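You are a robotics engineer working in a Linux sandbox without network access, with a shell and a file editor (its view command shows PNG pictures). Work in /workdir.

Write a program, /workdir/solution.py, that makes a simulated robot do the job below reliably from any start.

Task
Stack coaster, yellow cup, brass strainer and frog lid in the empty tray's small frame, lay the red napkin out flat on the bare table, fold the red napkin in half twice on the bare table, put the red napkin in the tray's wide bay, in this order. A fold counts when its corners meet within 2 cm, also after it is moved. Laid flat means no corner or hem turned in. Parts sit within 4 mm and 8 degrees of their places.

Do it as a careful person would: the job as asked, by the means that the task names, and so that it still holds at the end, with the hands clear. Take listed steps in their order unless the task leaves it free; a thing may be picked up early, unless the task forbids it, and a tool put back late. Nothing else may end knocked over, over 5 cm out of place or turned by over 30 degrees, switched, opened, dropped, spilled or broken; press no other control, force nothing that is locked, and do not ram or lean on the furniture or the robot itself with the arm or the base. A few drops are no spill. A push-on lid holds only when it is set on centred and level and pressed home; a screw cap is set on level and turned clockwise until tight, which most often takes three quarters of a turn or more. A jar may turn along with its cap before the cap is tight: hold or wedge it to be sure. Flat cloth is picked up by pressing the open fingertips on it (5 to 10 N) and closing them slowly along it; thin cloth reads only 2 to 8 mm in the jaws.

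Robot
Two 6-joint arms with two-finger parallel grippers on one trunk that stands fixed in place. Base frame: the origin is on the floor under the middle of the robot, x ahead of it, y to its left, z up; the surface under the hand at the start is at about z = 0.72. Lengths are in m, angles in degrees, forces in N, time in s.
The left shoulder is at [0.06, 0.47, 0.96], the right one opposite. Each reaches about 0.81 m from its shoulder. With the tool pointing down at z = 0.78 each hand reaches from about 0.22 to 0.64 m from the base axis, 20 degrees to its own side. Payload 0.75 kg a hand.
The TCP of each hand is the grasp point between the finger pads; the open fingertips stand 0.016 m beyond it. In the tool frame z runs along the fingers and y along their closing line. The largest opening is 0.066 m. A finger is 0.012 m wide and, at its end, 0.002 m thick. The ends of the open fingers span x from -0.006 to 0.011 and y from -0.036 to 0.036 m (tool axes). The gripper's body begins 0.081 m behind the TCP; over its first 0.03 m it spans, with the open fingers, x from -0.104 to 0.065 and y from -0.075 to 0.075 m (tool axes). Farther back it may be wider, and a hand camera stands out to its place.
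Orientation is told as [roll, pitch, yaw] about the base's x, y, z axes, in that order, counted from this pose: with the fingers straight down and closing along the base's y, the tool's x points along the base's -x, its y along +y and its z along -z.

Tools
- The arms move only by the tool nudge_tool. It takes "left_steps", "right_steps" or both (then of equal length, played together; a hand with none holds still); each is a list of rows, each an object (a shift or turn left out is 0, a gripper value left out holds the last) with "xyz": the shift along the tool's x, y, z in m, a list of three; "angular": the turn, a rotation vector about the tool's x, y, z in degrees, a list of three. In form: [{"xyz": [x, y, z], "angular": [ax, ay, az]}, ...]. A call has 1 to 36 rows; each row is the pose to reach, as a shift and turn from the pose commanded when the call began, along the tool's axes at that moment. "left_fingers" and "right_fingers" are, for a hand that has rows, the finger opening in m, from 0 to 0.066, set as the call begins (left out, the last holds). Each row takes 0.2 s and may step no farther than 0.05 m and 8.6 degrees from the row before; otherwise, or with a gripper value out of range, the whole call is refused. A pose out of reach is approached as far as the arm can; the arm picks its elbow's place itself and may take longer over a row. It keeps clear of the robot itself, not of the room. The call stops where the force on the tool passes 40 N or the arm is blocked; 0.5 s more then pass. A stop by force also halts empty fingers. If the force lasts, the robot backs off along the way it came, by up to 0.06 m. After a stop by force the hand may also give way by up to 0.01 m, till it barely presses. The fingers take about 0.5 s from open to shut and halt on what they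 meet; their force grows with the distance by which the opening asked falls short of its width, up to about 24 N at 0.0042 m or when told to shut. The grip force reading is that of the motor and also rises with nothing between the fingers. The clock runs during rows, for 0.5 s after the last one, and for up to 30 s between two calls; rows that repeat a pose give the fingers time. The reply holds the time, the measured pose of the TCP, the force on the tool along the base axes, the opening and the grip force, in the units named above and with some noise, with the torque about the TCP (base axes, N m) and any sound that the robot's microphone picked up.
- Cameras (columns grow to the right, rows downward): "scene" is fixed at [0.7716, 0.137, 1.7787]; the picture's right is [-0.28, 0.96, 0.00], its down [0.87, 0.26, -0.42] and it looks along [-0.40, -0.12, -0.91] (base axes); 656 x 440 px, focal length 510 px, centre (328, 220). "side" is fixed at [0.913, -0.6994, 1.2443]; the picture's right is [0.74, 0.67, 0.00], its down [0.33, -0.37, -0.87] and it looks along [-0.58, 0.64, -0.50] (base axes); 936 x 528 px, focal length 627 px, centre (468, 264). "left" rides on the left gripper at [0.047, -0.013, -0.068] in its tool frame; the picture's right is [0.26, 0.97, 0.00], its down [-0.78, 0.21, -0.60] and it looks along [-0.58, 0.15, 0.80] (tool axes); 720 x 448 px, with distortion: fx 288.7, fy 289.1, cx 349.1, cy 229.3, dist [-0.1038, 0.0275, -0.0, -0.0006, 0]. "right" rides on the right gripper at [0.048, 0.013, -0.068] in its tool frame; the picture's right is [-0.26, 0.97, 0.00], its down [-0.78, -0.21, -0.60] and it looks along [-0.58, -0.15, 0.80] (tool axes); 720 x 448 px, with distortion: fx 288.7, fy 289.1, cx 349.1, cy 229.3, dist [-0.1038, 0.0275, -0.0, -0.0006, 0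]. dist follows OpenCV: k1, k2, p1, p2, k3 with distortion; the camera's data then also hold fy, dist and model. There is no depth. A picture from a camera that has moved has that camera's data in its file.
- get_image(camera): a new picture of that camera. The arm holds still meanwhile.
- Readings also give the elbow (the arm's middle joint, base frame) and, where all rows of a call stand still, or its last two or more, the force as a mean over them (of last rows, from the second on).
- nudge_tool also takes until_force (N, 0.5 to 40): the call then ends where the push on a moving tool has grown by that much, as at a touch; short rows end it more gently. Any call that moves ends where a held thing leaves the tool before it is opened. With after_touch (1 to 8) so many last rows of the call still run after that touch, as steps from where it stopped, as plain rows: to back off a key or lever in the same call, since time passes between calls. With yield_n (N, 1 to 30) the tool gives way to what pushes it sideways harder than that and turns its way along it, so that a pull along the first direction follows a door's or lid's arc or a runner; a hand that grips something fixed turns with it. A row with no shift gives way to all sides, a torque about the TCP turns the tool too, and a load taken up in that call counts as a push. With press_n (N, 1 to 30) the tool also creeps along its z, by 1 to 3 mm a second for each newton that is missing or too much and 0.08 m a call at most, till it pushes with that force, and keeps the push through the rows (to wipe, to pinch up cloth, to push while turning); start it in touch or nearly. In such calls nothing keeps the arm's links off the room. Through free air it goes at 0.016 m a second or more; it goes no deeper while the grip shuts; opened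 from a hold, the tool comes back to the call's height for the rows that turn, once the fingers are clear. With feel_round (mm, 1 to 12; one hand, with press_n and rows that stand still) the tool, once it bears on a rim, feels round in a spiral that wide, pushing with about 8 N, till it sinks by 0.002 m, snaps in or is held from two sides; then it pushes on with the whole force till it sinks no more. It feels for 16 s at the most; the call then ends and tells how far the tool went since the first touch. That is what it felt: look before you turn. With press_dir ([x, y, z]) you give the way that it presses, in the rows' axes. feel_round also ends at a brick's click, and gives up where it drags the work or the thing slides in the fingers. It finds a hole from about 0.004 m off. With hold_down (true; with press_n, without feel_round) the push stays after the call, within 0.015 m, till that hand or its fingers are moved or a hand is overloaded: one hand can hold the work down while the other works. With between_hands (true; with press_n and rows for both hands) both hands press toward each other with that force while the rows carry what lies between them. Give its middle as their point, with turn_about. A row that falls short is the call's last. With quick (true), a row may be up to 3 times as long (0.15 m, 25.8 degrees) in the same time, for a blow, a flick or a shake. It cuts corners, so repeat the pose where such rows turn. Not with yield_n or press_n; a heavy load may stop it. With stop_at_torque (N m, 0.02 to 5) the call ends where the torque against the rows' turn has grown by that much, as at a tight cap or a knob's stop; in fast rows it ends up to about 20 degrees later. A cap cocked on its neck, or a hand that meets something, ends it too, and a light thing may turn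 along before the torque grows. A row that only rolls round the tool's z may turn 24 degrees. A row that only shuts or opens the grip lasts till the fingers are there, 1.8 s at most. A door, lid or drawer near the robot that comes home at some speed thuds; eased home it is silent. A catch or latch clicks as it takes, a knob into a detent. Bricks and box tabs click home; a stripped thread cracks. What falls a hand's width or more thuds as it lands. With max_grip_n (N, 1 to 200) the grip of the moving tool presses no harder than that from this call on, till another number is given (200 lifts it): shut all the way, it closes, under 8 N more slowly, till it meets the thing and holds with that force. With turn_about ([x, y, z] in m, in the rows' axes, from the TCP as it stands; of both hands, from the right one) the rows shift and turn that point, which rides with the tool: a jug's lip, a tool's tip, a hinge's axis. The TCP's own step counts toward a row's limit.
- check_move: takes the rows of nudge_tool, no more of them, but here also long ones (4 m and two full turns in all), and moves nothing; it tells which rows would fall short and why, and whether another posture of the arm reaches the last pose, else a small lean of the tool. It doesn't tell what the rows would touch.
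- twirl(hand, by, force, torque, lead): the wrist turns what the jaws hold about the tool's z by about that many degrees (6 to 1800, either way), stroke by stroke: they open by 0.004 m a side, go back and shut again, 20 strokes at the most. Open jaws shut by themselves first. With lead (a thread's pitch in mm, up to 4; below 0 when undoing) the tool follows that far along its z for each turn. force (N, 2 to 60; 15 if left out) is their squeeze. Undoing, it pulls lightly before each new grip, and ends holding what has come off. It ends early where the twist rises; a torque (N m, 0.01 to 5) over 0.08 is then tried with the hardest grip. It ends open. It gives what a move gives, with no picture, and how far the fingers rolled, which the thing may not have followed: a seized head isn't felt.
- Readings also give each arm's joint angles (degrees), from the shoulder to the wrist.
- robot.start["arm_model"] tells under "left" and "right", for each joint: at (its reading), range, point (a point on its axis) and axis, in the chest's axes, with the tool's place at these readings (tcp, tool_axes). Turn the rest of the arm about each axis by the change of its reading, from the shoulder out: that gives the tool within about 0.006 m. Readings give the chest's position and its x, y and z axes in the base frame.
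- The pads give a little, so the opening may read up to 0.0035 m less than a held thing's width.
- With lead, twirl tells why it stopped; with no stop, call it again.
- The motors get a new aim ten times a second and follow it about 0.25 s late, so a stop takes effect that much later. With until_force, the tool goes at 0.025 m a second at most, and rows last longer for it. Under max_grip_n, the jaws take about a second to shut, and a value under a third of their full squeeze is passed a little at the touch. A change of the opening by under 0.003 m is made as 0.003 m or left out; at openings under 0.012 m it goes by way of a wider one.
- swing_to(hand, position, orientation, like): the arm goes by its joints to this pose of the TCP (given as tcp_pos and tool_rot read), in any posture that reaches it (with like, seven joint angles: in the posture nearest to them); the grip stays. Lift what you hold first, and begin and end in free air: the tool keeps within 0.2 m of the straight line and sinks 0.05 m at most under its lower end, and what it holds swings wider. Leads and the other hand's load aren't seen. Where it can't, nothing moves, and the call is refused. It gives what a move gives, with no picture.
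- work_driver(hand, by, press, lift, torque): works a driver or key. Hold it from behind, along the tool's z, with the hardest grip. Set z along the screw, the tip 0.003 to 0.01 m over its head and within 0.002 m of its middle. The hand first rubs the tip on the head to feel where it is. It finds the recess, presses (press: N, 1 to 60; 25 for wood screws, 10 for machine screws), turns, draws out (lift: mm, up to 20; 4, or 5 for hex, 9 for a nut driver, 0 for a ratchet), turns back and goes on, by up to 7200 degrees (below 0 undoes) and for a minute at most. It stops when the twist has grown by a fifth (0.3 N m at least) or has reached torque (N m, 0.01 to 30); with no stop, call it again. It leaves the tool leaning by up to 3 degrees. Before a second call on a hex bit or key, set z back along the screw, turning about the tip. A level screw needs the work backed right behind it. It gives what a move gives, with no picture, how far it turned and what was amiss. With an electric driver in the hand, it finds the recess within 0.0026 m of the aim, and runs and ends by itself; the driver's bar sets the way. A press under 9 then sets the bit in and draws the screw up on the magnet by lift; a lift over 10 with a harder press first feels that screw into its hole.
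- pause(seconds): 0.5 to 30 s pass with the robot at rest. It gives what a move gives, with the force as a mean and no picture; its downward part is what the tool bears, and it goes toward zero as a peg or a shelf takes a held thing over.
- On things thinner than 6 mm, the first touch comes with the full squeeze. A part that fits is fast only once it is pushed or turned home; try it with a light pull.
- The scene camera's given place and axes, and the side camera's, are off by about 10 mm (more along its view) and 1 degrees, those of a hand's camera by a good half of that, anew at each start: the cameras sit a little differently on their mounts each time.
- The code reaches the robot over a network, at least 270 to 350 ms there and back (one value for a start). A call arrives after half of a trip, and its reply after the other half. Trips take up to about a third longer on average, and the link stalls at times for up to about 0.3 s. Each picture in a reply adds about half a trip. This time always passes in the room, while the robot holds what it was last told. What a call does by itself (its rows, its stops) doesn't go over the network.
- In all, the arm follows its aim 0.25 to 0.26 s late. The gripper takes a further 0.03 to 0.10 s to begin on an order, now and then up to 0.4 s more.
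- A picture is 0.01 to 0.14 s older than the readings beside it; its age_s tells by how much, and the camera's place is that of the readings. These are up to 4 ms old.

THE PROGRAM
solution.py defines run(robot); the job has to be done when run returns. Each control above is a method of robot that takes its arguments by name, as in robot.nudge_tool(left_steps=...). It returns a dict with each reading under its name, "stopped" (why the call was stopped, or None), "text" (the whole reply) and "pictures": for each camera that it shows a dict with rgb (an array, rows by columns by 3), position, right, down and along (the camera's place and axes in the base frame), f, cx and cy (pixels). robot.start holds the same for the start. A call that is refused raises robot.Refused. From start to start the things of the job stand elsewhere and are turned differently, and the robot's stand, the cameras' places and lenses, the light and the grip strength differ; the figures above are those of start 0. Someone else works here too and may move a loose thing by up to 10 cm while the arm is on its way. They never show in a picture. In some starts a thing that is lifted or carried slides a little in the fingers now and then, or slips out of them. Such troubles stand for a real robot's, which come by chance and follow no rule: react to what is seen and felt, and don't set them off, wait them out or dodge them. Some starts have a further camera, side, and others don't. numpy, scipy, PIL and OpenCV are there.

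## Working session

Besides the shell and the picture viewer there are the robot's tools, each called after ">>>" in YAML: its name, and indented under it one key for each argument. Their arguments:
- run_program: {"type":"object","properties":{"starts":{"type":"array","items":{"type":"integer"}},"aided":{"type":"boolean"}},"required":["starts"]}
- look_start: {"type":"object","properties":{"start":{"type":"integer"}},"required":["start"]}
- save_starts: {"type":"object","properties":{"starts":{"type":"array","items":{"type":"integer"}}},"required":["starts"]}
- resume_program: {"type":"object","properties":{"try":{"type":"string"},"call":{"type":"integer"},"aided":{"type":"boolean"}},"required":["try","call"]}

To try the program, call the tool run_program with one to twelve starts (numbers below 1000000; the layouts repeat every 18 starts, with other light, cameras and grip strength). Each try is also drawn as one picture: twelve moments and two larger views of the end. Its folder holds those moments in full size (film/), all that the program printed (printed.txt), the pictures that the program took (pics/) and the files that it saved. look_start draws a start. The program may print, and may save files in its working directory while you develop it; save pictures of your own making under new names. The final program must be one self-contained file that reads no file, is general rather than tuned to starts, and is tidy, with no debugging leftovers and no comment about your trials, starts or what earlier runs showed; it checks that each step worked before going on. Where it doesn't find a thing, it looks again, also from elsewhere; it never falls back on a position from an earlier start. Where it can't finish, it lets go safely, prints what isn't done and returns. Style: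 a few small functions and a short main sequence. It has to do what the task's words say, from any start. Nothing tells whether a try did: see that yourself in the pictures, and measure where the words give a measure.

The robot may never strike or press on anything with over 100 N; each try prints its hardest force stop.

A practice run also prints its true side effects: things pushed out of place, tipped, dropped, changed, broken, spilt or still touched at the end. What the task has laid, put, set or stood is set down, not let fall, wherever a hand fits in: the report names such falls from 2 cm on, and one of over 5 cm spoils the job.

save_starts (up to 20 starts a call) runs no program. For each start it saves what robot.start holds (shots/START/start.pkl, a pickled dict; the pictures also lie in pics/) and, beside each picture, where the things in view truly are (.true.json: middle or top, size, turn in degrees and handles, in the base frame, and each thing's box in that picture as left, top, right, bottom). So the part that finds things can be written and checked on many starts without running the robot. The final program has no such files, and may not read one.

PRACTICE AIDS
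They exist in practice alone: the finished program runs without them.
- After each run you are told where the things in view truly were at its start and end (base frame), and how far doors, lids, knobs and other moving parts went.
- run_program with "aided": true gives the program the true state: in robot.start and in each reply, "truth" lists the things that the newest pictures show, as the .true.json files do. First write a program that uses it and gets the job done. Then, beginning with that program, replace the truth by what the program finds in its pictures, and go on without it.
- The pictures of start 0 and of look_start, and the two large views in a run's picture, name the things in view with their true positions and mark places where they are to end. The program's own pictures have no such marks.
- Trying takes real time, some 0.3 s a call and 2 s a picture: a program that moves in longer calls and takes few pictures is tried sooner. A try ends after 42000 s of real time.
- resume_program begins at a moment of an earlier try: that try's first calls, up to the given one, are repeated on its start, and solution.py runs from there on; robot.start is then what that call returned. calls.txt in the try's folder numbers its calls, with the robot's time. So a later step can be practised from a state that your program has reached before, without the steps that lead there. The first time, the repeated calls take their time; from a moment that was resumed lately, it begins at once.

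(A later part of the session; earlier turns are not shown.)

>>> run_program:
  starts: [252,253,254,255,256,257,258,259,260,261,262,263]
  aided: true

```text
start 252: the program ran to its end; ended at 713 s after 399 calls; force stops 0; side effects: none; picture: runs/222_start252/film.png
truly, at the start (base frame, m): wooden coaster middle [0.597, 0.286, 0.728], turned 164.0 degrees; yellow guest cup middle [0.587, 0.156, 0.745], turned 103.0 degrees; brass strainer middle [0.428, 0.124, 0.736], turned 94.0 degrees; frog lid middle [0.366, 0.035, 0.737], turned -45.0 degrees; red napkin middle [0.399, -0.296, 0.738], its own corners [[0.318, -0.228, 0.749], [0.323, -0.365, 0.748], [0.481, -0.365, 0.725], [0.466, -0.215, 0.73]], 31% lying open; bare table top [0.493, 0.04, 0.72], turned -90.0 degrees; tray's wide bay top [0.385, 0.364, 0.726], turned -90.0 degrees; bamboo dish middle [0.401, -0.297, 0.731], turned -86.0 degrees; guest tray middle [0.385, 0.32, 0.728], turned -90.0 degrees
truly, at the end (base frame, m): wooden coaster middle [0.387, 0.223, 0.734], turned -90.0 degrees; yellow guest cup middle [0.387, 0.222, 0.765], turned 66.0 degrees; brass strainer middle [0.387, 0.224, 0.784], turned 101.0 degrees; frog lid middle [0.387, 0.224, 0.811], turned 2.0 degrees; red napkin middle [0.396, 0.339, 0.732], its own corners [[0.464, 0.402, 0.728], [0.47, 0.383, 0.727], [0.456, 0.412, 0.728], [0.459, 0.415, 0.727]], 28% lying open; bare table top [0.493, 0.04, 0.72], turned -90.0 degrees; tray's wide bay top [0.387, 0.362, 0.726], turned -90.0 degrees; guest tray middle [0.387, 0.318, 0.728], turned -90.0 degrees; bamboo dish middle [0.402, -0.297, 0.731], turned -86.0 degrees

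start 253: the program ran to its end; ended at 840 s after 479 calls; force stops 0; side effects: none; picture: runs/222_start253/film.png
truly, at the start (base frame, m): wooden coaster middle [0.575, 0.3, 0.728], turned -81.0 degrees; yellow guest cup middle [0.564, 0.193, 0.745], turned -87.0 degrees; brass strainer middle [0.48, 0.098, 0.736], turned -136.0 degrees; frog lid middle [0.374, 0.106, 0.737], turned -177.0 degrees; red napkin middle [0.407, -0.265, 0.738], its own corners [[0.317, -0.209, 0.749], [0.343, -0.345, 0.748], [0.499, -0.321, 0.725], [0.462, -0.175, 0.73]], 31% lying open; bare table top [0.493, 0.04, 0.72], turned -90.0 degrees; tray's wide bay top [0.385, 0.364, 0.726], turned -90.0 degrees; guest tray middle [0.385, 0.32, 0.728], turned -90.0 degrees; bamboo dish middle [0.41, -0.265, 0.731], turned -77.0 degrees; spare wooden slat middle [0.691, 0.385, 0.886], turned -90.0 degrees
truly, at the end (base frame, m): wooden coaster middle [0.386, 0.225, 0.734], turned 90.0 degrees; yellow guest cup middle [0.385, 0.224, 0.765], turned -93.0 degrees; brass strainer middle [0.385, 0.226, 0.784], turned -123.0 degrees; frog lid middle [0.384, 0.225, 0.811], turned -132.0 degrees; red napkin middle [0.386, 0.356, 0.734], its own corners [[0.461, 0.405, 0.728], [0.457, 0.398, 0.727], [0.456, 0.409, 0.733], [0.461, 0.414, 0.727]], 26% lying open; bare table top [0.493, 0.04, 0.72], turned -90.0 degrees; tray's wide bay top [0.385, 0.364, 0.726], turned -90.0 degrees; guest tray middle [0.385, 0.32, 0.728], turned -90.0 degrees; bamboo dish middle [0.41, -0.265, 0.731], turned -77.0 degrees
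truly, parts that move: tea scale tare button slides from 0 (shut) to 2 (open) mm: -0 at the start, -0 to -0 on the way, -0 at the end

start 254: the program ran to its end; ended at 79 s after 31 calls; force stops 0; side effects: none; picture: runs/222_start254/film.png
truly, at the start (base frame, m): wooden coaster middle [0.743, 0.305, 0.728], turned 52.0 degrees; yellow guest cup middle [0.667, 0.168, 0.745], turned 3.0 degrees; brass strainer middle [0.491, 0.064, 0.736], turned -88.0 degrees; frog lid middle [0.484, 0.175, 0.737], turned -159.0 degrees; red napkin middle [0.527, -0.272, 0.738], its own corners [[0.443, -0.208, 0.749], [0.455, -0.345, 0.748], [0.613, -0.337, 0.725], [0.591, -0.188, 0.73]], 31% lying open; bare table top [0.593, 0.09, 0.72], turned -90.0 degrees; tray's wide bay top [0.485, 0.414, 0.726], turned -90.0 degrees; guest tray middle [0.485, 0.37, 0.728], turned -90.0 degrees; bamboo dish middle [0.53, -0.273, 0.731], turned -83.0 degrees
truly, at the end (base frame, m): wooden coaster middle [0.826, 0.338, 0.728], turned 52.0 degrees; yellow guest cup middle [0.667, 0.168, 0.745], turned 3.0 degrees; brass strainer middle [0.491, 0.064, 0.736], turned -88.0 degrees; frog lid middle [0.484, 0.175, 0.737], turned -159.0 degrees; red napkin middle [0.527, -0.272, 0.738], its own corners [[0.443, -0.208, 0.749], [0.455, -0.345, 0.748], [0.613, -0.337, 0.725], [0.591, -0.188, 0.73]], 31% lying open; bare table top [0.593, 0.09, 0.72], turned -90.0 degrees; tray's wide bay top [0.485, 0.414, 0.726], turned -90.0 degrees; guest tray middle [0.485, 0.37, 0.728], turned -90.0 degrees

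start 255: the program ran to its end; ended at 655 s after 354 calls; force stops 0; side effects: none; picture: runs/222_start255/film.png
truly, at the start (base frame, m): wooden coaster middle [0.629, 0.334, 0.728], turned -34.0 degrees; yellow guest cup middle [0.627, 0.224, 0.745], turned -83.0 degrees; brass strainer middle [0.566, 0.04, 0.736], turned 46.0 degrees; frog lid middle [0.452, 0.105, 0.737], turned -124.0 degrees; red napkin middle [0.468, -0.21, 0.738], its own corners [[0.384, -0.147, 0.749], [0.396, -0.284, 0.748], [0.555, -0.275, 0.725], [0.531, -0.126, 0.73]], 31% lying open; bare table top [0.543, 0.09, 0.72], turned -90.0 degrees; tray's wide bay top [0.435, 0.414, 0.726], turned -90.0 degrees; bamboo dish middle [0.471, -0.211, 0.731], turned -82.0 degrees; guest tray middle [0.435, 0.37, 0.728], turned -90.0 degrees; spare wooden slat middle [0.742, 0.435, 0.886], turned -90.0 degrees; white tea cup middle [0.752, 0.508, 0.872], turned 145.0 degrees
truly, at the end (base frame, m): wooden coaster middle [0.435, 0.275, 0.734], turned 91.0 degrees; yellow guest cup middle [0.435, 0.276, 0.765], turned -121.0 degrees; brass strainer middle [0.436, 0.277, 0.784], turned -6.0 degrees; frog lid middle [0.436, 0.277, 0.811], turned -90.0 degrees; red napkin middle [0.449, 0.402, 0.731], its own corners [[0.51, 0.482, 0.728], [0.513, 0.471, 0.727], [0.493, 0.476, 0.735], [0.507, 0.473, 0.729]], 26% lying open; bare table top [0.543, 0.09, 0.72], turned -90.0 degrees; tray's wide bay top [0.435, 0.414, 0.726], turned -90.0 degrees; guest tray middle [0.435, 0.37, 0.728], turned -90.0 degrees; bamboo dish middle [0.471, -0.211, 0.731], turned -82.0 degrees
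truly, parts that move: tea scale tare button slides from 0 (shut) to 2 (open) mm: -0 at the start, -0 to -0 on the way, -0 at the end

start 256: the program ran to its end; ended at 665 s after 369 calls; force stops 0; side effects: none; picture: runs/222_start256/film.png
truly, at the start (base frame, m): wooden coaster middle [0.579, 0.25, 0.728], turned 118.0 degrees; yellow guest cup middle [0.596, 0.135, 0.745], turned -98.0 degrees; brass strainer middle [0.511, 0.093, 0.736], turned 33.0 degrees; frog lid middle [0.367, -0.012, 0.737], turned 26.0 degrees; red napkin middle [0.424, -0.329, 0.738], its own corners [[0.364, -0.242, 0.749], [0.333, -0.376, 0.748], [0.486, -0.417, 0.725], [0.511, -0.268, 0.73]], 31% lying open; bare table top [0.493, 0.04, 0.72], turned -90.0 degrees; tray's wide bay top [0.385, 0.364, 0.726], turned -90.0 degrees; guest tray middle [0.385, 0.32, 0.728], turned -90.0 degrees; bamboo dish middle [0.427, -0.33, 0.731], turned -101.0 degrees; spare wooden slat middle [0.692, 0.385, 0.886], turned -90.0 degrees; white tea cup middle [0.702, 0.458, 0.872], turned 145.0 degrees
truly, at the end (base frame, m): wooden coaster middle [0.386, 0.223, 0.734], turned 90.0 degrees; yellow guest cup middle [0.386, 0.223, 0.765], turned -134.0 degrees; brass strainer middle [0.385, 0.221, 0.784], turned 35.0 degrees; frog lid middle [0.386, 0.22, 0.811], turned 76.0 degrees; red napkin middle [0.397, 0.357, 0.73], its own corners [[0.47, 0.428, 0.727], [0.469, 0.412, 0.728], [0.459, 0.416, 0.73], [0.468, 0.419, 0.729]], 27% lying open; bare table top [0.493, 0.04, 0.72], turned -90.0 degrees; tray's wide bay top [0.385, 0.359, 0.726], turned -90.0 degrees; guest tray middle [0.385, 0.315, 0.728], turned -90.0 degrees; bamboo dish middle [0.427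, -0.33, 0.731], turned -101.0 degrees
truly, parts that move: tea scale tare button slides from 0 (shut) to 2 (open) mm: -0 at the start, -0 to -0 on the way, -0 at the end

start 257: the program ran to its end; ended at 556 s after 283 calls; force stops 0; side effects: none; picture: runs/222_start257/film.png
truly, at the start (base frame, m): wooden coaster middle [0.535, 0.364, 0.728], turned 6.0 degrees; yellow guest cup middle [0.655, 0.22, 0.745], turned 102.0 degrees; brass strainer middle [0.438, 0.171, 0.736], turned 28.0 degrees; frog lid middle [0.332, 0.219, 0.737], turned -62.0 degrees; red napkin middle [0.416, -0.261, 0.738], its own corners [[0.35, -0.178, 0.749], [0.328, -0.314, 0.748], [0.483, -0.345, 0.725], [0.498, -0.195, 0.73]], 31% lying open; bare table top [0.493, 0.14, 0.72], turned -90.0 degrees; tray's wide bay top [0.385, 0.464, 0.726], turned -90.0 degrees; bamboo dish middle [0.419, -0.262, 0.731], turned -97.0 degrees; guest tray middle [0.385, 0.42, 0.728], turned -90.0 degrees
truly, at the end (base frame, m): wooden coaster middle [0.385, 0.324, 0.734], turned 90.0 degrees; yellow guest cup middle [0.386, 0.324, 0.765], turned 51.0 degrees; brass strainer middle [0.385, 0.324, 0.784], turned 43.0 degrees; frog lid middle [0.384, 0.324, 0.811], turned -23.0 degrees; red napkin middle [0.354, 0.056, 0.726], its own corners [[0.387, 0.14, 0.723], [0.295, -0.116, 0.721], [0.512, 0.001, 0.721], [0.343, 0.196, 0.721]], 61% lying open; bare table top [0.493, 0.14, 0.72], turned -90.0 degrees; tray's wide bay top [0.385, 0.464, 0.726], turned -90.0 degrees; bamboo dish middle [0.419, -0.262, 0.731], turned -97.0 degrees; guest tray middle [0.385, 0.42, 0.728], turned -90.0 degrees

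start 258: the program ran to its end; ended at 648 s after 346 calls; force stops 0; side effects: none; picture: runs/222_start258/film.png
truly, at the start (base frame, m): wooden coaster middle [0.521, 0.301, 0.728], turned -104.0 degrees; yellow guest cup middle [0.517, 0.064, 0.745], turned 151.0 degrees; brass strainer middle [0.365, 0.107, 0.736], turned -150.0 degrees; frog lid middle [0.296, 0.016, 0.737], turned 139.0 degrees; red napkin middle [0.418, -0.284, 0.738], its own corners [[0.331, -0.224, 0.749], [0.35, -0.361, 0.748], [0.507, -0.345, 0.725], [0.477, -0.197, 0.73]], 31% lying open; bare table top [0.443, 0.04, 0.72], turned -90.0 degrees; tray's wide bay top [0.335, 0.364, 0.726], turned -90.0 degrees; guest tray middle [0.335, 0.32, 0.728], turned -90.0 degrees; spare wooden slat middle [0.642, 0.385, 0.886], turned -90.0 degrees; bamboo dish middle [0.421, -0.285, 0.731], turned -80.0 degrees; white tea cup middle [0.652, 0.458, 0.872], turned 145.0 degrees; white-rimmed tasting cup middle [0.745, 0.153, 0.754], turned -160.0 degrees; purple-banded tea cup middle [0.615, 0.535, 0.876], turned 171.0 degrees
truly, at the end (base frame, m): wooden coaster middle [0.334, 0.225, 0.734], turned -90.0 degrees; yellow guest cup middle [0.335, 0.224, 0.765], turned 179.0 degrees; brass strainer middle [0.336, 0.224, 0.784], turned -143.0 degrees; frog lid middle [0.337, 0.223, 0.811], turned -166.0 degrees; red napkin middle [0.339, 0.36, 0.73], its own corners [[0.423, 0.413, 0.728], [0.422, 0.406, 0.727], [0.416, 0.401, 0.73], [0.418, 0.407, 0.729]], 26% lying open; bare table top [0.443, 0.04, 0.72], turned -90.0 degrees; tray's wide bay top [0.335, 0.363, 0.726], turned -90.0 degrees; guest tray middle [0.335, 0.319, 0.728], turned -90.0 degrees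; bamboo dish middle [0.421, -0.285, 0.731], turned -80.0 degrees
truly, parts that move: tea scale tare button slides from 0 (shut) to 2 (open) mm: -0 at the start, -0 to -0 on the way, -0 at the end

start 259: the program ran to its end; ended at 560 s after 293 calls; force stops 0; side effects: none; picture: runs/222_start259/film.png
truly, at the start (base frame, m): wooden coaster middle [0.594, 0.277, 0.728], turned -64.0 degrees; yellow guest cup middle [0.617, 0.149, 0.745], turned 167.0 degrees; brass strainer middle [0.501, 0.061, 0.736], turned 85.0 degrees; frog lid middle [0.324, 0.02, 0.737], turned 76.0 degrees; red napkin middle [0.499, -0.266, 0.738], its own corners [[0.482, -0.162, 0.749], [0.396, -0.269, 0.748], [0.516, -0.373, 0.725], [0.603, -0.249, 0.73]], 31% lying open; bare table top [0.493, 0.04, 0.72], turned -90.0 degrees; tray's wide bay top [0.385, 0.364, 0.726], turned -90.0 degrees; bamboo dish middle [0.5, -0.269, 0.731], turned -127.0 degrees; wood-grain tea cup middle [0.711, 0.614, 0.87], turned 170.0 degrees
truly, at the end (base frame, m): wooden coaster middle [0.385, 0.226, 0.734], turned -91.0 degrees; yellow guest cup middle [0.385, 0.227, 0.765], turned 121.0 degrees; brass strainer middle [0.384, 0.228, 0.784], turned 93.0 degrees; frog lid middle [0.384, 0.228, 0.811], turned 119.0 degrees; red napkin middle [0.37, 0.006, 0.729], its own corners [[0.512, 0.05, 0.729], [0.288, 0.149, 0.725], [0.316, -0.096, 0.721], [0.418, -0.127, 0.742]], 62% lying open; bare table top [0.493, 0.04, 0.72], turned -90.0 degrees; tray's wide bay top [0.385, 0.365, 0.726], turned -90.0 degrees; guest tray middle [0.385, 0.321, 0.728], turned -90.0 degrees; bamboo dish middle [0.5, -0.269, 0.731], turned -127.0 degrees
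truly, parts that move: tea scale tare button slides from 0 (shut) to 2 (open) mm: -0 at the start, -0 to -0 on the way, -0 at the end

start 260: the program ran to its end; ended at 787 s after 443 calls; force stops 0; side effects: none; picture: runs/222_start260/film.png
truly, at the start (base frame, m): wooden coaster middle [0.657, 0.248, 0.728], turned 128.0 degrees; yellow guest cup middle [0.572, 0.064, 0.745], turned -69.0 degrees; brass strainer middle [0.431, 0.086, 0.736], turned 15.0 degrees; frog lid middle [0.372, -0.037, 0.737], turned 28.0 degrees; red napkin middle [0.461, -0.353, 0.738], its own corners [[0.388, -0.277, 0.749], [0.378, -0.414, 0.748], [0.536, -0.43, 0.725], [0.537, -0.28, 0.73]], 31% lying open; bare table top [0.493, 0.04, 0.72], turned -90.0 degrees; tray's wide bay top [0.385, 0.364, 0.726], turned -90.0 degrees; bamboo dish middle [0.464, -0.354, 0.731], turned -92.0 degrees; guest tray middle [0.385, 0.32, 0.728], turned -90.0 degrees
truly, at the end (base frame, m): wooden coaster middle [0.385, 0.222, 0.734], turned -90.0 degrees; yellow guest cup middle [0.385, 0.222, 0.765], turned -108.0 degrees; red napkin middle [0.393, 0.277, 0.767], its own corners [[0.388, 0.163, 0.733], [0.393, 0.158, 0.747], [0.444, 0.409, 0.731], [0.459, 0.386, 0.729]], 32% lying open; bare table top [0.493, 0.04, 0.72], turned -90.0 degrees; tray's wide bay top [0.385, 0.359, 0.726], turned -90.0 degrees; guest tray middle [0.385, 0.315, 0.728], turned -90.0 degrees; bamboo dish middle [0.464, -0.354, 0.731], turned -92.0 degrees
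truly, parts that move: tea scale tare button slides from 0 (shut) to 2 (open) mm: -0 at the start, -0 to -0 on the way, -0 at the end

start 261: the program ran to its end; ended at 885 s after 491 calls; force stops 0; side effects: none; picture: runs/222_start261/film.png
truly, at the start (base frame, m): wooden coaster middle [0.688, 0.188, 0.728], turned -2.0 degrees; yellow guest cup middle [0.61, -0.067, 0.745], turned -25.0 degrees; brass strainer middle [0.486, -0.085, 0.736], turned -78.0 degrees; frog lid middle [0.357, -0.051, 0.737], turned 148.0 degrees; red napkin middle [0.455, -0.385, 0.738], its own corners [[0.392, -0.301, 0.749], [0.366, -0.436, 0.748], [0.521, -0.471, 0.725], [0.539, -0.322, 0.73]], 32% lying open; bare table top [0.493, -0.06, 0.72], turned -90.0 degrees; tray's wide bay top [0.385, 0.264, 0.726], turned -90.0 degrees; guest tray middle [0.385, 0.22, 0.728], turned -90.0 degrees; bamboo dish middle [0.458, -0.387, 0.731], turned -98.0 degrees; spare wooden slat middle [0.691, 0.285, 0.886], turned -90.0 degrees; box lid middle [0.62, -0.63, 0.806], turned -85.0 degrees; white tea cup middle [0.702, 0.358, 0.872], turned 145.0 degrees; gift box middle [0.62, -0.63, 0.768], turned -85.0 degrees; purple-banded tea cup middle [0.665, 0.435, 0.876], turned 171.0 degrees; white-rimmed tasting cup middle [0.795, 0.053, 0.754], turned -160.0 degrees
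truly, at the end (base frame, m): wooden coaster middle [0.385, 0.12, 0.734], turned 90.0 degrees; yellow guest cup middle [0.385, 0.12, 0.765], turned 9.0 degrees; brass strainer middle [0.386, 0.12, 0.784], turned -61.0 degrees; frog lid middle [0.387, 0.12, 0.811], turned 98.0 degrees; red napkin middle [0.345, -0.135, 0.725], its own corners [[0.415, -0.075, 0.734], [0.411, -0.079, 0.726], [0.399, -0.158, 0.726], [0.38, -0.152, 0.727]], 23% lying open; bare table top [0.493, -0.06, 0.72], turned -90.0 degrees; tray's wide bay top [0.387, 0.259, 0.726], turned -90.0 degrees; guest tray middle [0.387, 0.215, 0.728], turned -90.0 degrees; bamboo dish middle [0.458, -0.387, 0.731], turned -98.0 degrees
truly, parts that move: tea scale tare button slides from 0 (shut) to 2 (open) mm: -0 at the start, -0 to -0 on the way, -0 at the end

start 262: the program ran to its end; ended at 820 s after 459 calls; force stops 0; side effects: none; picture: runs/222_start262/film.png
truly, at the start (base frame, m): wooden coaster middle [0.609, 0.159, 0.728], turned -112.0 degrees; yellow guest cup middle [0.548, 0.054, 0.745], turned -56.0 degrees; brass strainer middle [0.45, -0.07, 0.736], turned -137.0 degrees; frog lid middle [0.358, -0.062, 0.737], turned 112.0 degrees; red napkin middle [0.438, -0.402, 0.738], its own corners [[0.39, -0.308, 0.749], [0.342, -0.437, 0.748], [0.489, -0.497, 0.725], [0.532, -0.353, 0.73]], 31% lying open; bare table top [0.493, -0.06, 0.72], turned -90.0 degrees; tray's wide bay top [0.385, 0.264, 0.726], turned -90.0 degrees; bamboo dish middle [0.441, -0.404, 0.731], turned -108.0 degrees; guest tray middle [0.385, 0.22, 0.728], turned -90.0 degrees; spare wooden slat middle [0.691, 0.285, 0.886], turned -90.0 degrees; box lid middle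 [0.62, -0.63, 0.806], turned -85.0 degrees; gift box middle [0.62, -0.63, 0.768], turned -85.0 degrees; white-rimmed tasting cup middle [0.795, 0.053, 0.754], turned -160.0 degrees; white tea cup middle [0.702, 0.358, 0.872], turned 145.0 degrees
truly, at the end (base frame, m): wooden coaster middle [0.384, 0.126, 0.734], turned -90.0 degrees; yellow guest cup middle [0.385, 0.126, 0.765], turned -87.0 degrees; brass strainer middle [0.384, 0.125, 0.784], turned -88.0 degrees; frog lid middle [0.384, 0.126, 0.811], turned 86.0 degrees; red napkin middle [0.362, 0.239, 0.749], its own corners [[0.443, 0.344, 0.727], [0.362, 0.245, 0.728], [0.357, 0.217, 0.727], [0.425, 0.271, 0.743]], 22% lying open; bare table top [0.493, -0.06, 0.72], turned -90.0 degrees; tray's wide bay top [0.385, 0.264, 0.726], turned -90.0 degrees; guest tray middle [0.385, 0.22, 0.728], turned -90.0 degrees; bamboo dish middle [0.441, -0.404, 0.731], turned -108.0 degrees

start 263: the program ran to its end; ended at 751 s after 407 calls; force stops 0; side effects: none; picture: runs/222_start263/film.png
truly, at the start (base frame, m): wooden coaster middle [0.56, 0.356, 0.728], turned -164.0 degrees; yellow guest cup middle [0.623, 0.191, 0.745], turned 65.0 degrees; brass strainer middle [0.452, 0.204, 0.736], turned 111.0 degrees; frog lid middle [0.376, 0.208, 0.737], turned -87.0 degrees; red napkin middle [0.473, -0.171, 0.738], its own corners [[0.427, -0.076, 0.749], [0.376, -0.204, 0.748], [0.52, -0.268, 0.725], [0.568, -0.125, 0.73]], 31% lying open; bare table top [0.493, 0.14, 0.72], turned -90.0 degrees; tray's wide bay top [0.385, 0.464, 0.726], turned -90.0 degrees; guest tray middle [0.385, 0.42, 0.728], turned -90.0 degrees; spare wooden slat middle [0.691, 0.485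, 0.886], turned -90.0 degrees; white tea cup middle [0.702, 0.558, 0.872], turned 145.0 degrees; bamboo dish middle [0.475, -0.173, 0.731], turned -110.0 degrees; frog tomato figurine middle [0.775, 0.596, 0.873], turned -143.0 degrees; white-rimmed tasting cup middle [0.795, 0.253, 0.754], turned -160.0 degrees
truly, at the end (base frame, m): wooden coaster middle [0.385, 0.32, 0.734], turned -90.0 degrees; yellow guest cup middle [0.385, 0.32, 0.765], turned 27.0 degrees; brass strainer middle [0.385, 0.32, 0.784], turned 119.0 degrees; frog lid middle [0.385, 0.321, 0.811], turned -65.0 degrees; red napkin middle [0.409, 0.427, 0.744], its own corners [[0.421, 0.484, 0.726], [0.425, 0.454, 0.728], [0.435, 0.529, 0.741], [0.423, 0.515, 0.727]], 24% lying open; bare table top [0.493, 0.14, 0.72], turned -90.0 degrees; tray's wide bay top [0.385, 0.46, 0.726], turned -90.0 degrees; guest tray middle [0.386, 0.416, 0.728], turned -90.0 degrees; bamboo dish middle [0.475, -0.173, 0.731], turned -110.0 degrees
truly, parts that move: tea scale tare button slides from 0 (shut) to 2 (open) mm: -0 at the start, -0 to -0 on the way, -0 at the end
```

>>> run_program:
  starts: [264,265,266,267,268,269,270,271,272,273,274,275]
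  aided: true

```text
start 264: the program ran to its end; ended at 828 s after 423 calls; force stops 0; side effects: none; picture: runs/223_start264/film.png
truly, at the start (base frame, m): wooden coaster middle [0.642, 0.348, 0.728], turned 148.0 degrees; yellow guest cup middle [0.649, 0.216, 0.745], turned 34.0 degrees; brass strainer middle [0.412, 0.226, 0.736], turned 47.0 degrees; frog lid middle [0.557, 0.168, 0.737], turned 86.0 degrees; red napkin middle [0.606, -0.19, 0.738], its own corners [[0.508, -0.15, 0.749], [0.556, -0.28, 0.748], [0.706, -0.231, 0.725], [0.646, -0.093, 0.73]], 32% lying open; bare table top [0.593, 0.14, 0.72], turned -90.0 degrees; tray's wide bay top [0.485, 0.464, 0.726], turned -90.0 degrees; guest tray middle [0.485, 0.42, 0.728], turned -90.0 degrees
truly, at the end (base frame, m): wooden coaster middle [0.485, 0.325, 0.734], turned -90.0 degrees; yellow guest cup middle [0.484, 0.326, 0.765], turned 151.0 degrees; brass strainer middle [0.485, 0.326, 0.784], turned 61.0 degrees; frog lid middle [0.485, 0.325, 0.811], turned 121.0 degrees; red napkin middle [0.49, 0.464, 0.732], its own corners [[0.563, 0.531, 0.727], [0.559, 0.523, 0.727], [0.561, 0.507, 0.732], [0.561, 0.517, 0.729]], 25% lying open; bare table top [0.593, 0.14, 0.72], turned -90.0 degrees; tray's wide bay top [0.485, 0.464, 0.726], turned -90.0 degrees
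truly, parts that move: tea scale tare button slides from 0 (shut) to 2 (open) mm: -0 at the start, -0 to -0 on the way, -0 at the end

start 265: the program ran to its end; ended at 797 s after 450 calls; force stops 0; side effects: none; picture: runs/223_start265/film.png
truly, at the start (base frame, m): wooden coaster middle [0.427, 0.164, 0.728], turned 154.0 degrees; yellow guest cup middle [0.625, 0.213, 0.745], turned 80.0 degrees; brass strainer middle [0.518, 0.205, 0.736], turned 169.0 degrees; frog lid middle [0.614, 0.353, 0.737], turned -107.0 degrees; red napkin middle [0.493, -0.187, 0.738], its own corners [[0.414, -0.117, 0.749], [0.416, -0.255, 0.748], [0.574, -0.259, 0.725], [0.563, -0.109, 0.73]], 31% lying open; bare table top [0.493, 0.14, 0.72], turned -90.0 degrees; tray's wide bay top [0.385, 0.464, 0.726], turned -90.0 degrees; bamboo dish middle [0.496, -0.188, 0.731], turned -87.0 degrees; guest tray middle [0.385, 0.42, 0.728], turned -90.0 degrees
truly, at the end (base frame, m): wooden coaster middle [0.385, 0.324, 0.734], turned -90.0 degrees; yellow guest cup middle [0.385, 0.321, 0.767], turned 35.0 degrees; brass strainer middle [0.385, 0.322, 0.786], turned 174.0 degrees; frog lid middle [0.385, 0.327, 0.813], turned -70.0 degrees; red napkin middle [0.398, 0.461, 0.73], its own corners [[0.461, 0.543, 0.728], [0.465, 0.529, 0.727], [0.461, 0.521, 0.734], [0.46, 0.53, 0.731]], 27% lying open; bare table top [0.493, 0.14, 0.72], turned -90.0 degrees; tray's wide bay top [0.385, 0.464, 0.726], turned -90.0 degrees; guest tray middle [0.385, 0.42, 0.728], turned -90.0 degrees; bamboo dish middle [0.496, -0.188, 0.731], turned -87.0 degrees
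truly, parts that move: tea scale tare button slides from 0 (shut) to 2 (open) mm: -0 at the start, -0 to -0 on the way, -0 at the end

start 266: the program ran to its end; ended at 596 s after 318 calls; force stops 0; side effects: none; picture: runs/223_start266/film.png
truly, at the start (base frame, m): wooden coaster middle [0.545, 0.385, 0.728], turned -138.0 degrees; yellow guest cup middle [0.568, 0.152, 0.745], turned 175.0 degrees; brass strainer middle [0.452, 0.167, 0.736], turned -127.0 degrees; frog lid middle [0.362, 0.115, 0.737], turned -78.0 degrees; red napkin middle [0.384, -0.202, 0.738], its own corners [[0.315, -0.122, 0.749], [0.299, -0.259, 0.748], [0.456, -0.283, 0.725], [0.464, -0.133, 0.73]], 31% lying open; bare table top [0.493, 0.14, 0.72], turned -90.0 degrees; tray's wide bay top [0.385, 0.464, 0.726], turned -90.0 degrees; bamboo dish middle [0.387, -0.203, 0.731], turned -94.0 degrees; guest tray middle [0.385, 0.42, 0.728], turned -90.0 degrees; spare wooden slat middle [0.691, 0.485, 0.886], turned -90.0 degrees
truly, at the end (base frame, m): wooden coaster middle [0.384, 0.325, 0.734], turned -90.0 degrees; yellow guest cup middle [0.384, 0.326, 0.765], turned 141.0 degrees; brass strainer middle [0.383, 0.327, 0.784], turned -114.0 degrees; frog lid middle [0.384, 0.328, 0.811], turned -47.0 degrees; red napkin middle [0.395, 0.452, 0.73], its own corners [[0.459, 0.526, 0.728], [0.46, 0.515, 0.727], [0.455, 0.516, 0.735], [0.457, 0.524, 0.729]], 26% lying open; bare table top [0.493, 0.14, 0.72], turned -90.0 degrees; tray's wide bay top [0.385, 0.464, 0.726], turned -90.0 degrees; bamboo dish middle [0.387, -0.203, 0.731], turned -94.0 degrees; guest tray middle [0.385, 0.42, 0.728], turned -90.0 degrees
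truly, parts that move: tea scale tare button slides from 0 (shut) to 2 (open) mm: -0 at the start, -0 to -0 on the way, -0 at the end

start 267: the program ran to its end; ended at 747 s after 413 calls; force stops 0; side effects: none; picture: runs/223_start267/film.png
truly, at the start (base frame, m): wooden coaster middle [0.642, 0.342, 0.728], turned 5.0 degrees; yellow guest cup middle [0.613, 0.081, 0.745], turned -7.0 degrees; brass strainer middle [0.472, 0.174, 0.736], turned 147.0 degrees; frog lid middle [0.515, 0.046, 0.737], turned 133.0 degrees; red napkin middle [0.484, -0.222, 0.738], its own corners [[0.42, -0.137, 0.749], [0.394, -0.273, 0.748], [0.549, -0.308, 0.725], [0.568, -0.159, 0.73]], 31% lying open; bare table top [0.543, 0.09, 0.72], turned -90.0 degrees; tray's wide bay top [0.435, 0.414, 0.726], turned -90.0 degrees; guest tray middle [0.435, 0.37, 0.728], turned -90.0 degrees; bamboo dish middle [0.486, -0.223, 0.731], turned -99.0 degrees
truly, at the end (base frame, m): wooden coaster middle [0.435, 0.275, 0.734], turned 90.0 degrees; yellow guest cup middle [0.435, 0.276, 0.765], turned -39.0 degrees; brass strainer middle [0.433, 0.276, 0.784], turned 152.0 degrees; frog lid middle [0.434, 0.276, 0.811], turned -166.0 degrees; red napkin middle [0.432, 0.38, 0.735], its own corners [[0.5, 0.398, 0.727], [0.513, 0.354, 0.731], [0.508, 0.469, 0.729], [0.496, 0.459, 0.727]], 31% lying open; bare table top [0.543, 0.09, 0.72], turned -90.0 degrees; tray's wide bay top [0.435, 0.414, 0.726], turned -90.0 degrees; guest tray middle [0.435, 0.37, 0.728], turned -90.0 degrees; bamboo dish middle [0.486, -0.223, 0.731], turned -99.0 degrees
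truly, parts that move: tea scale tare button slides from 0 (shut) to 2 (open) mm: -0 at the start, -0 to -0 on the way, -0 at the end

start 268: the program ran to its end; ended at 654 s after 362 calls; force stops 0; side effects: none; picture: runs/223_start268/film.png
truly, at the start (base frame, m): wooden coaster middle [0.504, 0.226, 0.728], turned 80.0 degrees; yellow guest cup middle [0.518, -0.031, 0.745], turned -127.0 degrees; brass strainer middle [0.461, 0.059, 0.736], turned -8.0 degrees; frog lid middle [0.292, 0.017, 0.737], turned 68.0 degrees; red napkin middle [0.444, -0.344, 0.738], its own corners [[0.369, -0.27, 0.749], [0.364, -0.408, 0.748], [0.522, -0.419, 0.725], [0.518, -0.268, 0.73]], 31% lying open; bare table top [0.443, -0.01, 0.72], turned -90.0 degrees; tray's wide bay top [0.335, 0.314, 0.726], turned -90.0 degrees; bamboo dish middle [0.447, -0.345, 0.731], turned -90.0 degrees; guest tray middle [0.335, 0.27, 0.728], turned -90.0 degrees; spare wooden slat middle [0.641, 0.335, 0.886], turned -90.0 degrees
truly, at the end (base frame, m): wooden coaster middle [0.335, 0.176, 0.734], turned 91.0 degrees; yellow guest cup middle [0.336, 0.177, 0.765], turned -155.0 degrees; brass strainer middle [0.335, 0.177, 0.784], turned -8.0 degrees; frog lid middle [0.335, 0.177, 0.811], turned 53.0 degrees; red napkin middle [0.347, 0.299, 0.732], its own corners [[0.41, 0.37, 0.727], [0.422, 0.342, 0.727], [0.405, 0.372, 0.728], [0.408, 0.374, 0.727]], 27% lying open; bare table top [0.443, -0.01, 0.72], turned -90.0 degrees; tray's wide bay top [0.335, 0.314, 0.726], turned -90.0 degrees; guest tray middle [0.335, 0.27, 0.728], turned -90.0 degrees; bamboo dish middle [0.447, -0.345, 0.731], turned -90.0 degrees
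truly, parts that move: tea scale tare button slides from 0 (shut) to 2 (open) mm: -0 at the start, -0 to -0 on the way, -0 at the end

start 269: the program ran to its end; ended at 637 s after 339 calls; force stops 0; side effects: none; picture: runs/223_start269/film.png
truly, at the start (base frame, m): wooden coaster middle [0.534, 0.303, 0.728], turned 107.0 degrees; yellow guest cup middle [0.534, 0.176, 0.745], turned 163.0 degrees; brass strainer middle [0.458, 0.067, 0.736], turned 55.0 degrees; frog lid middle [0.287, 0.162, 0.737], turned -83.0 degrees; red napkin middle [0.323, -0.311, 0.738], its own corners [[0.264, -0.223, 0.749], [0.231, -0.357, 0.748], [0.383, -0.4, 0.725], [0.41, -0.252, 0.73]], 31% lying open; bare table top [0.443, 0.09, 0.72], turned -90.0 degrees; tray's wide bay top [0.335, 0.414, 0.726], turned -90.0 degrees; guest tray middle [0.335, 0.37, 0.728], turned -90.0 degrees; spare wooden slat middle [0.642, 0.435, 0.886], turned -90.0 degrees; bamboo dish middle [0.325, -0.312, 0.731], turned -102.0 degrees; white tea cup middle [0.652, 0.508, 0.872], turned 145.0 degrees; purple-banded tea cup middle [0.615, 0.585, 0.876], turned 171.0 degrees; two-frog rock figurine middle [0.731, 0.473, 0.823], turned -90.0 degrees; white-rimmed tasting cup middle [0.745, 0.203, 0.754], turned -160.0 degrees; rose-glazed tea cup middle [0.68, 0.586, 0.837], turned -135.0 degrees
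truly, at the end (base frame, m): wooden coaster middle [0.336, 0.274, 0.734], turned 90.0 degrees; yellow guest cup middle [0.337, 0.273, 0.765], turned 158.0 degrees; brass strainer middle [0.335, 0.273, 0.784], turned 65.0 degrees; frog lid middle [0.336, 0.272, 0.811], turned -39.0 degrees; red napkin middle [0.342, 0.404, 0.73], its own corners [[0.424, 0.468, 0.734], [0.424, 0.457, 0.727], [0.418, 0.443, 0.738], [0.419, 0.448, 0.73]], 27% lying open; bare table top [0.443, 0.09, 0.72], turned -90.0 degrees; tray's wide bay top [0.335, 0.414, 0.726], turned -90.0 degrees; bamboo dish middle [0.326, -0.312, 0.731], turned -102.0 degrees; guest tray middle [0.335, 0.37, 0.728], turned -90.0 degrees
truly, parts that move: tea scale tare button slides from 0 (shut) to 2 (open) mm: -0 at the start, -0 to -0 on the way, -0 at the end

start 270: the program ran to its end; ended at 664 s after 358 calls; force stops 0; side effects: none; picture: runs/223_start270/film.png
truly, at the start (base frame, m): wooden coaster middle [0.597, 0.286, 0.728], turned 164.0 degrees; yellow guest cup middle [0.587, 0.156, 0.745], turned 103.0 degrees; brass strainer middle [0.428, 0.124, 0.736], turned 94.0 degrees; frog lid middle [0.366, 0.035, 0.737], turned -45.0 degrees; red napkin middle [0.399, -0.296, 0.738], its own corners [[0.318, -0.228, 0.749], [0.323, -0.365, 0.748], [0.481, -0.365, 0.725], [0.466, -0.215, 0.73]], 31% lying open; bare table top [0.493, 0.04, 0.72], turned -90.0 degrees; tray's wide bay top [0.385, 0.364, 0.726], turned -90.0 degrees; bamboo dish middle [0.401, -0.297, 0.731], turned -86.0 degrees; guest tray middle [0.385, 0.32, 0.728], turned -90.0 degrees; spare wooden slat middle [0.692, 0.385, 0.886], turned -90.0 degrees; box lid middle [0.62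, -0.53, 0.806], turned -85.0 degrees; white tea cup middle [0.702, 0.458, 0.872], turned 145.0 degrees
truly, at the end (base frame, m): wooden coaster middle [0.385, 0.226, 0.734], turned -90.0 degrees; yellow guest cup middle [0.384, 0.227, 0.765], turned 67.0 degrees; brass strainer middle [0.384, 0.227, 0.784], turned 101.0 degrees; frog lid middle [0.384, 0.226, 0.811], turned 3.0 degrees; red napkin middle [0.392, 0.368, 0.732], its own corners [[0.471, 0.416, 0.728], [0.464, 0.412, 0.727], [0.463, 0.42, 0.732], [0.466, 0.424, 0.727]], 26% lying open; bare table top [0.493, 0.04, 0.72], turned -90.0 degrees; tray's wide bay top [0.384, 0.366, 0.726], turned -90.0 degrees; guest tray middle [0.384, 0.322, 0.728], turned -90.0 degrees; bamboo dish middle [0.402, -0.297, 0.731], turned -86.0 degrees

start 271: the program ran to its end; ended at 993 s after 556 calls; force stops 0; side effects: none; picture: runs/223_start271/film.png
truly, at the start (base frame, m): wooden coaster middle [0.575, 0.3, 0.728], turned -81.0 degrees; yellow guest cup middle [0.564, 0.193, 0.745], turned -87.0 degrees; brass strainer middle [0.48, 0.098, 0.736], turned -136.0 degrees; frog lid middle [0.374, 0.106, 0.737], turned -177.0 degrees; red napkin middle [0.407, -0.265, 0.738], its own corners [[0.317, -0.209, 0.749], [0.343, -0.345, 0.748], [0.499, -0.321, 0.725], [0.462, -0.175, 0.73]], 31% lying open; bare table top [0.493, 0.04, 0.72], turned -90.0 degrees; tray's wide bay top [0.385, 0.364, 0.726], turned -90.0 degrees; guest tray middle [0.385, 0.32, 0.728], turned -90.0 degrees; bamboo dish middle [0.41, -0.265, 0.731], turned -77.0 degrees; spare wooden slat middle [0.691, 0.385, 0.886], turned -90.0 degrees
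truly, at the end (base frame, m): wooden coaster middle [0.367, 0.2, 0.734], turned 92.0 degrees; yellow guest cup middle [0.369, 0.2, 0.765], turned -90.0 degrees; brass strainer middle [0.37, 0.199, 0.784], turned -129.0 degrees; frog lid middle [0.371, 0.2, 0.811], turned -128.0 degrees; red napkin middle [0.368, 0.321, 0.736], its own corners [[0.426, 0.407, 0.727], [0.404, 0.371, 0.735], [0.401, 0.401, 0.74], [0.427, 0.377, 0.729]], 25% lying open; bare table top [0.493, 0.04, 0.72], turned -90.0 degrees; tray's wide bay top [0.364, 0.339, 0.726], turned -88.0 degrees; guest tray middle [0.365, 0.295, 0.728], turned -88.0 degrees; bamboo dish middle [0.41, -0.265, 0.731], turned -77.0 degrees

start 272: the program ran to its end; ended at 735 s after 413 calls; force stops 0; side effects: none; picture: runs/223_start272/film.png
truly, at the start (base frame, m): wooden coaster middle [0.743, 0.305, 0.728], turned 52.0 degrees; yellow guest cup middle [0.667, 0.168, 0.745], turned 4.0 degrees; brass strainer middle [0.491, 0.064, 0.736], turned -88.0 degrees; frog lid middle [0.484, 0.175, 0.737], turned -159.0 degrees; red napkin middle [0.527, -0.272, 0.738], its own corners [[0.443, -0.208, 0.749], [0.455, -0.345, 0.748], [0.613, -0.337, 0.725], [0.591, -0.188, 0.73]], 31% lying open; bare table top [0.593, 0.09, 0.72], turned -90.0 degrees; tray's wide bay top [0.485, 0.414, 0.726], turned -90.0 degrees; guest tray middle [0.485, 0.37, 0.728], turned -90.0 degrees; bamboo dish middle [0.53, -0.273, 0.731], turned -83.0 degrees; spare wooden slat middle [0.791, 0.435, 0.886], turned -90.0 degrees
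truly, at the end (base frame, m): wooden coaster middle [0.485, 0.275, 0.734], turned 90.0 degrees; yellow guest cup middle [0.484, 0.275, 0.765], turned -53.0 degrees; brass strainer middle [0.484, 0.276, 0.784], turned -69.0 degrees; frog lid middle [0.484, 0.276, 0.811], turned -174.0 degrees; red napkin middle [0.493, 0.406, 0.731], its own corners [[0.556, 0.485, 0.727], [0.563, 0.463, 0.727], [0.552, 0.475, 0.734], [0.555, 0.475, 0.728]], 27% lying open; bare table top [0.593, 0.09, 0.72], turned -90.0 degrees; tray's wide bay top [0.485, 0.415, 0.726], turned -90.0 degrees; guest tray middle [0.485, 0.371, 0.728], turned -90.0 degrees
truly, parts that move: tea scale tare button slides from 0 (shut) to 2 (open) mm: -0 at the start, -0 to -0 on the way, -0 at the end

start 273: the program ran to its end; ended at 713 s after 372 calls; force stops 0; side effects: none; picture: runs/223_start273/film.png
truly, at the start (base frame, m): wooden coaster middle [0.629, 0.334, 0.728], turned -34.0 degrees; yellow guest cup middle [0.627, 0.224, 0.745], turned -83.0 degrees; brass strainer middle [0.566, 0.04, 0.736], turned 46.0 degrees; frog lid middle [0.452, 0.105, 0.737], turned -124.0 degrees; red napkin middle [0.468, -0.21, 0.738], its own corners [[0.384, -0.147, 0.749], [0.396, -0.284, 0.748], [0.555, -0.275, 0.725], [0.531, -0.126, 0.73]], 31% lying open; bare table top [0.543, 0.09, 0.72], turned -90.0 degrees; tray's wide bay top [0.435, 0.414, 0.726], turned -90.0 degrees; bamboo dish middle [0.471, -0.211, 0.731], turned -82.0 degrees
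truly, at the end (base frame, m): wooden coaster middle [0.435, 0.277, 0.734], turned 90.0 degrees; yellow guest cup middle [0.435, 0.276, 0.765], turned -59.0 degrees; brass strainer middle [0.435, 0.278, 0.784], turned -3.0 degrees; frog lid middle [0.434, 0.277, 0.811], turned -89.0 degrees; red napkin middle [0.438, 0.406, 0.73], its own corners [[0.513, 0.473, 0.729], [0.512, 0.469, 0.727], [0.51, 0.452, 0.735], [0.51, 0.463, 0.731]], 26% lying open; bare table top [0.543, 0.09, 0.72], turned -90.0 degrees; tray's wide bay top [0.435, 0.414, 0.726], turned -90.0 degrees; guest tray middle [0.435, 0.37, 0.728], turned -90.0 degrees; bamboo dish middle [0.471, -0.211, 0.731], turned -82.0 degrees
truly, parts that move: tea scale tare button slides from 0 (shut) to 2 (open) mm: -0 at the start, -0 to -0 on the way, -0 at the end

start 274: the program ran to its end; ended at 649 s after 358 calls; force stops 1, the hardest at 40 N; side effects: none; picture: runs/223_start274/film.png
truly, at the start (base frame, m): wooden coaster middle [0.579, 0.25, 0.728], turned 118.0 degrees; yellow guest cup middle [0.596, 0.135, 0.745], turned -98.0 degrees; brass strainer middle [0.511, 0.093, 0.736], turned 33.0 degrees; frog lid middle [0.367, -0.012, 0.737], turned 26.0 degrees; red napkin middle [0.424, -0.328, 0.738], its own corners [[0.364, -0.242, 0.749], [0.333, -0.376, 0.748], [0.486, -0.417, 0.725], [0.511, -0.268, 0.73]], 31% lying open; bare table top [0.493, 0.04, 0.72], turned -90.0 degrees; tray's wide bay top [0.385, 0.364, 0.726], turned -90.0 degrees; bamboo dish middle [0.427, -0.33, 0.731], turned -101.0 degrees; guest tray middle [0.385, 0.32, 0.728], turned -90.0 degrees; box lid middle [0.62, -0.53, 0.806], turned -85.0 degrees; gift box middle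 [0.62, -0.53, 0.768], turned -85.0 degrees
truly, at the end (base frame, m): wooden coaster middle [0.386, 0.225, 0.734], turned 90.0 degrees; yellow guest cup middle [0.385, 0.225, 0.765], turned -133.0 degrees; brass strainer middle [0.385, 0.225, 0.784], turned 37.0 degrees; frog lid middle [0.385, 0.224, 0.811], turned 76.0 degrees; red napkin middle [0.39, 0.357, 0.73], its own corners [[0.472, 0.425, 0.732], [0.47, 0.416, 0.728], [0.449, 0.412, 0.734], [0.452, 0.421, 0.729]], 28% lying open; bare table top [0.493, 0.04, 0.72], turned -90.0 degrees; tray's wide bay top [0.385, 0.364, 0.726], turned -90.0 degrees; guest tray middle [0.385, 0.32, 0.728], turned -90.0 degrees; bamboo dish middle [0.427, -0.33, 0.731], turned -101.0 degrees
truly, parts that move: tea scale tare button slides from 0 (shut) to 2 (open) mm: -0 at the start, -0 to -0 on the way, -0 at the end

start 275: the program ran to its end; ended at 519 s after 288 calls; force stops 0; side effects: guest napkin is still touched; picture: runs/223_start275/film.png
truly, at the start (base frame, m): wooden coaster middle [0.535, 0.364, 0.728], turned 6.0 degrees; yellow guest cup middle [0.655, 0.22, 0.745], turned 102.0 degrees; brass strainer middle [0.438, 0.171, 0.736], turned 28.0 degrees; frog lid middle [0.332, 0.219, 0.737], turned -62.0 degrees; red napkin middle [0.416, -0.261, 0.738], its own corners [[0.35, -0.178, 0.749], [0.328, -0.314, 0.748], [0.483, -0.345, 0.725], [0.498, -0.195, 0.73]], 31% lying open; bare table top [0.493, 0.14, 0.72], turned -90.0 degrees; tray's wide bay top [0.385, 0.464, 0.726], turned -90.0 degrees; guest tray middle [0.385, 0.42, 0.728], turned -90.0 degrees; spare wooden slat middle [0.692, 0.485, 0.886], turned -90.0 degrees; bamboo dish middle [0.419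, -0.262, 0.731], turned -97.0 degrees; white tea cup middle [0.702, 0.558, 0.872], turned 145.0 degrees
truly, at the end (base frame, m): wooden coaster middle [0.384, 0.324, 0.734], turned 90.0 degrees; yellow guest cup middle [0.384, 0.323, 0.765], turned 50.0 degrees; brass strainer middle [0.385, 0.323, 0.784], turned 42.0 degrees; frog lid middle [0.385, 0.322, 0.811], turned -14.0 degrees; red napkin middle [0.405, 0.018, 0.735], its own corners [[0.484, 0.156, 0.724], [0.44, 0.158, 0.722], [0.452, -0.105, 0.785], [0.456, -0.107, 0.789]], 45% lying open; bare table top [0.493, 0.14, 0.72], turned -90.0 degrees; tray's wide bay top [0.385, 0.463, 0.726], turned -90.0 degrees; bamboo dish middle [0.419, -0.262, 0.731], turned -97.0 degrees; gift box middle [0.62, -0.43, 0.768], turned -85.0 degrees; box lid middle [0.62, -0.43, 0.806], turned -85.0 degrees; tea serving jug middle [0.813, -0.169, 0.764], turned -130.0 degrees; black tasting cup middle [0.824, -0.03, 0.756], turned 125.0 degrees; moss-glazed tasting cup middle [0.799, 0.069, 0.754], turned 150.0 degrees; wooden tea tray middle [0.815, 0.115, 0.73], turned -91.0 degrees
```

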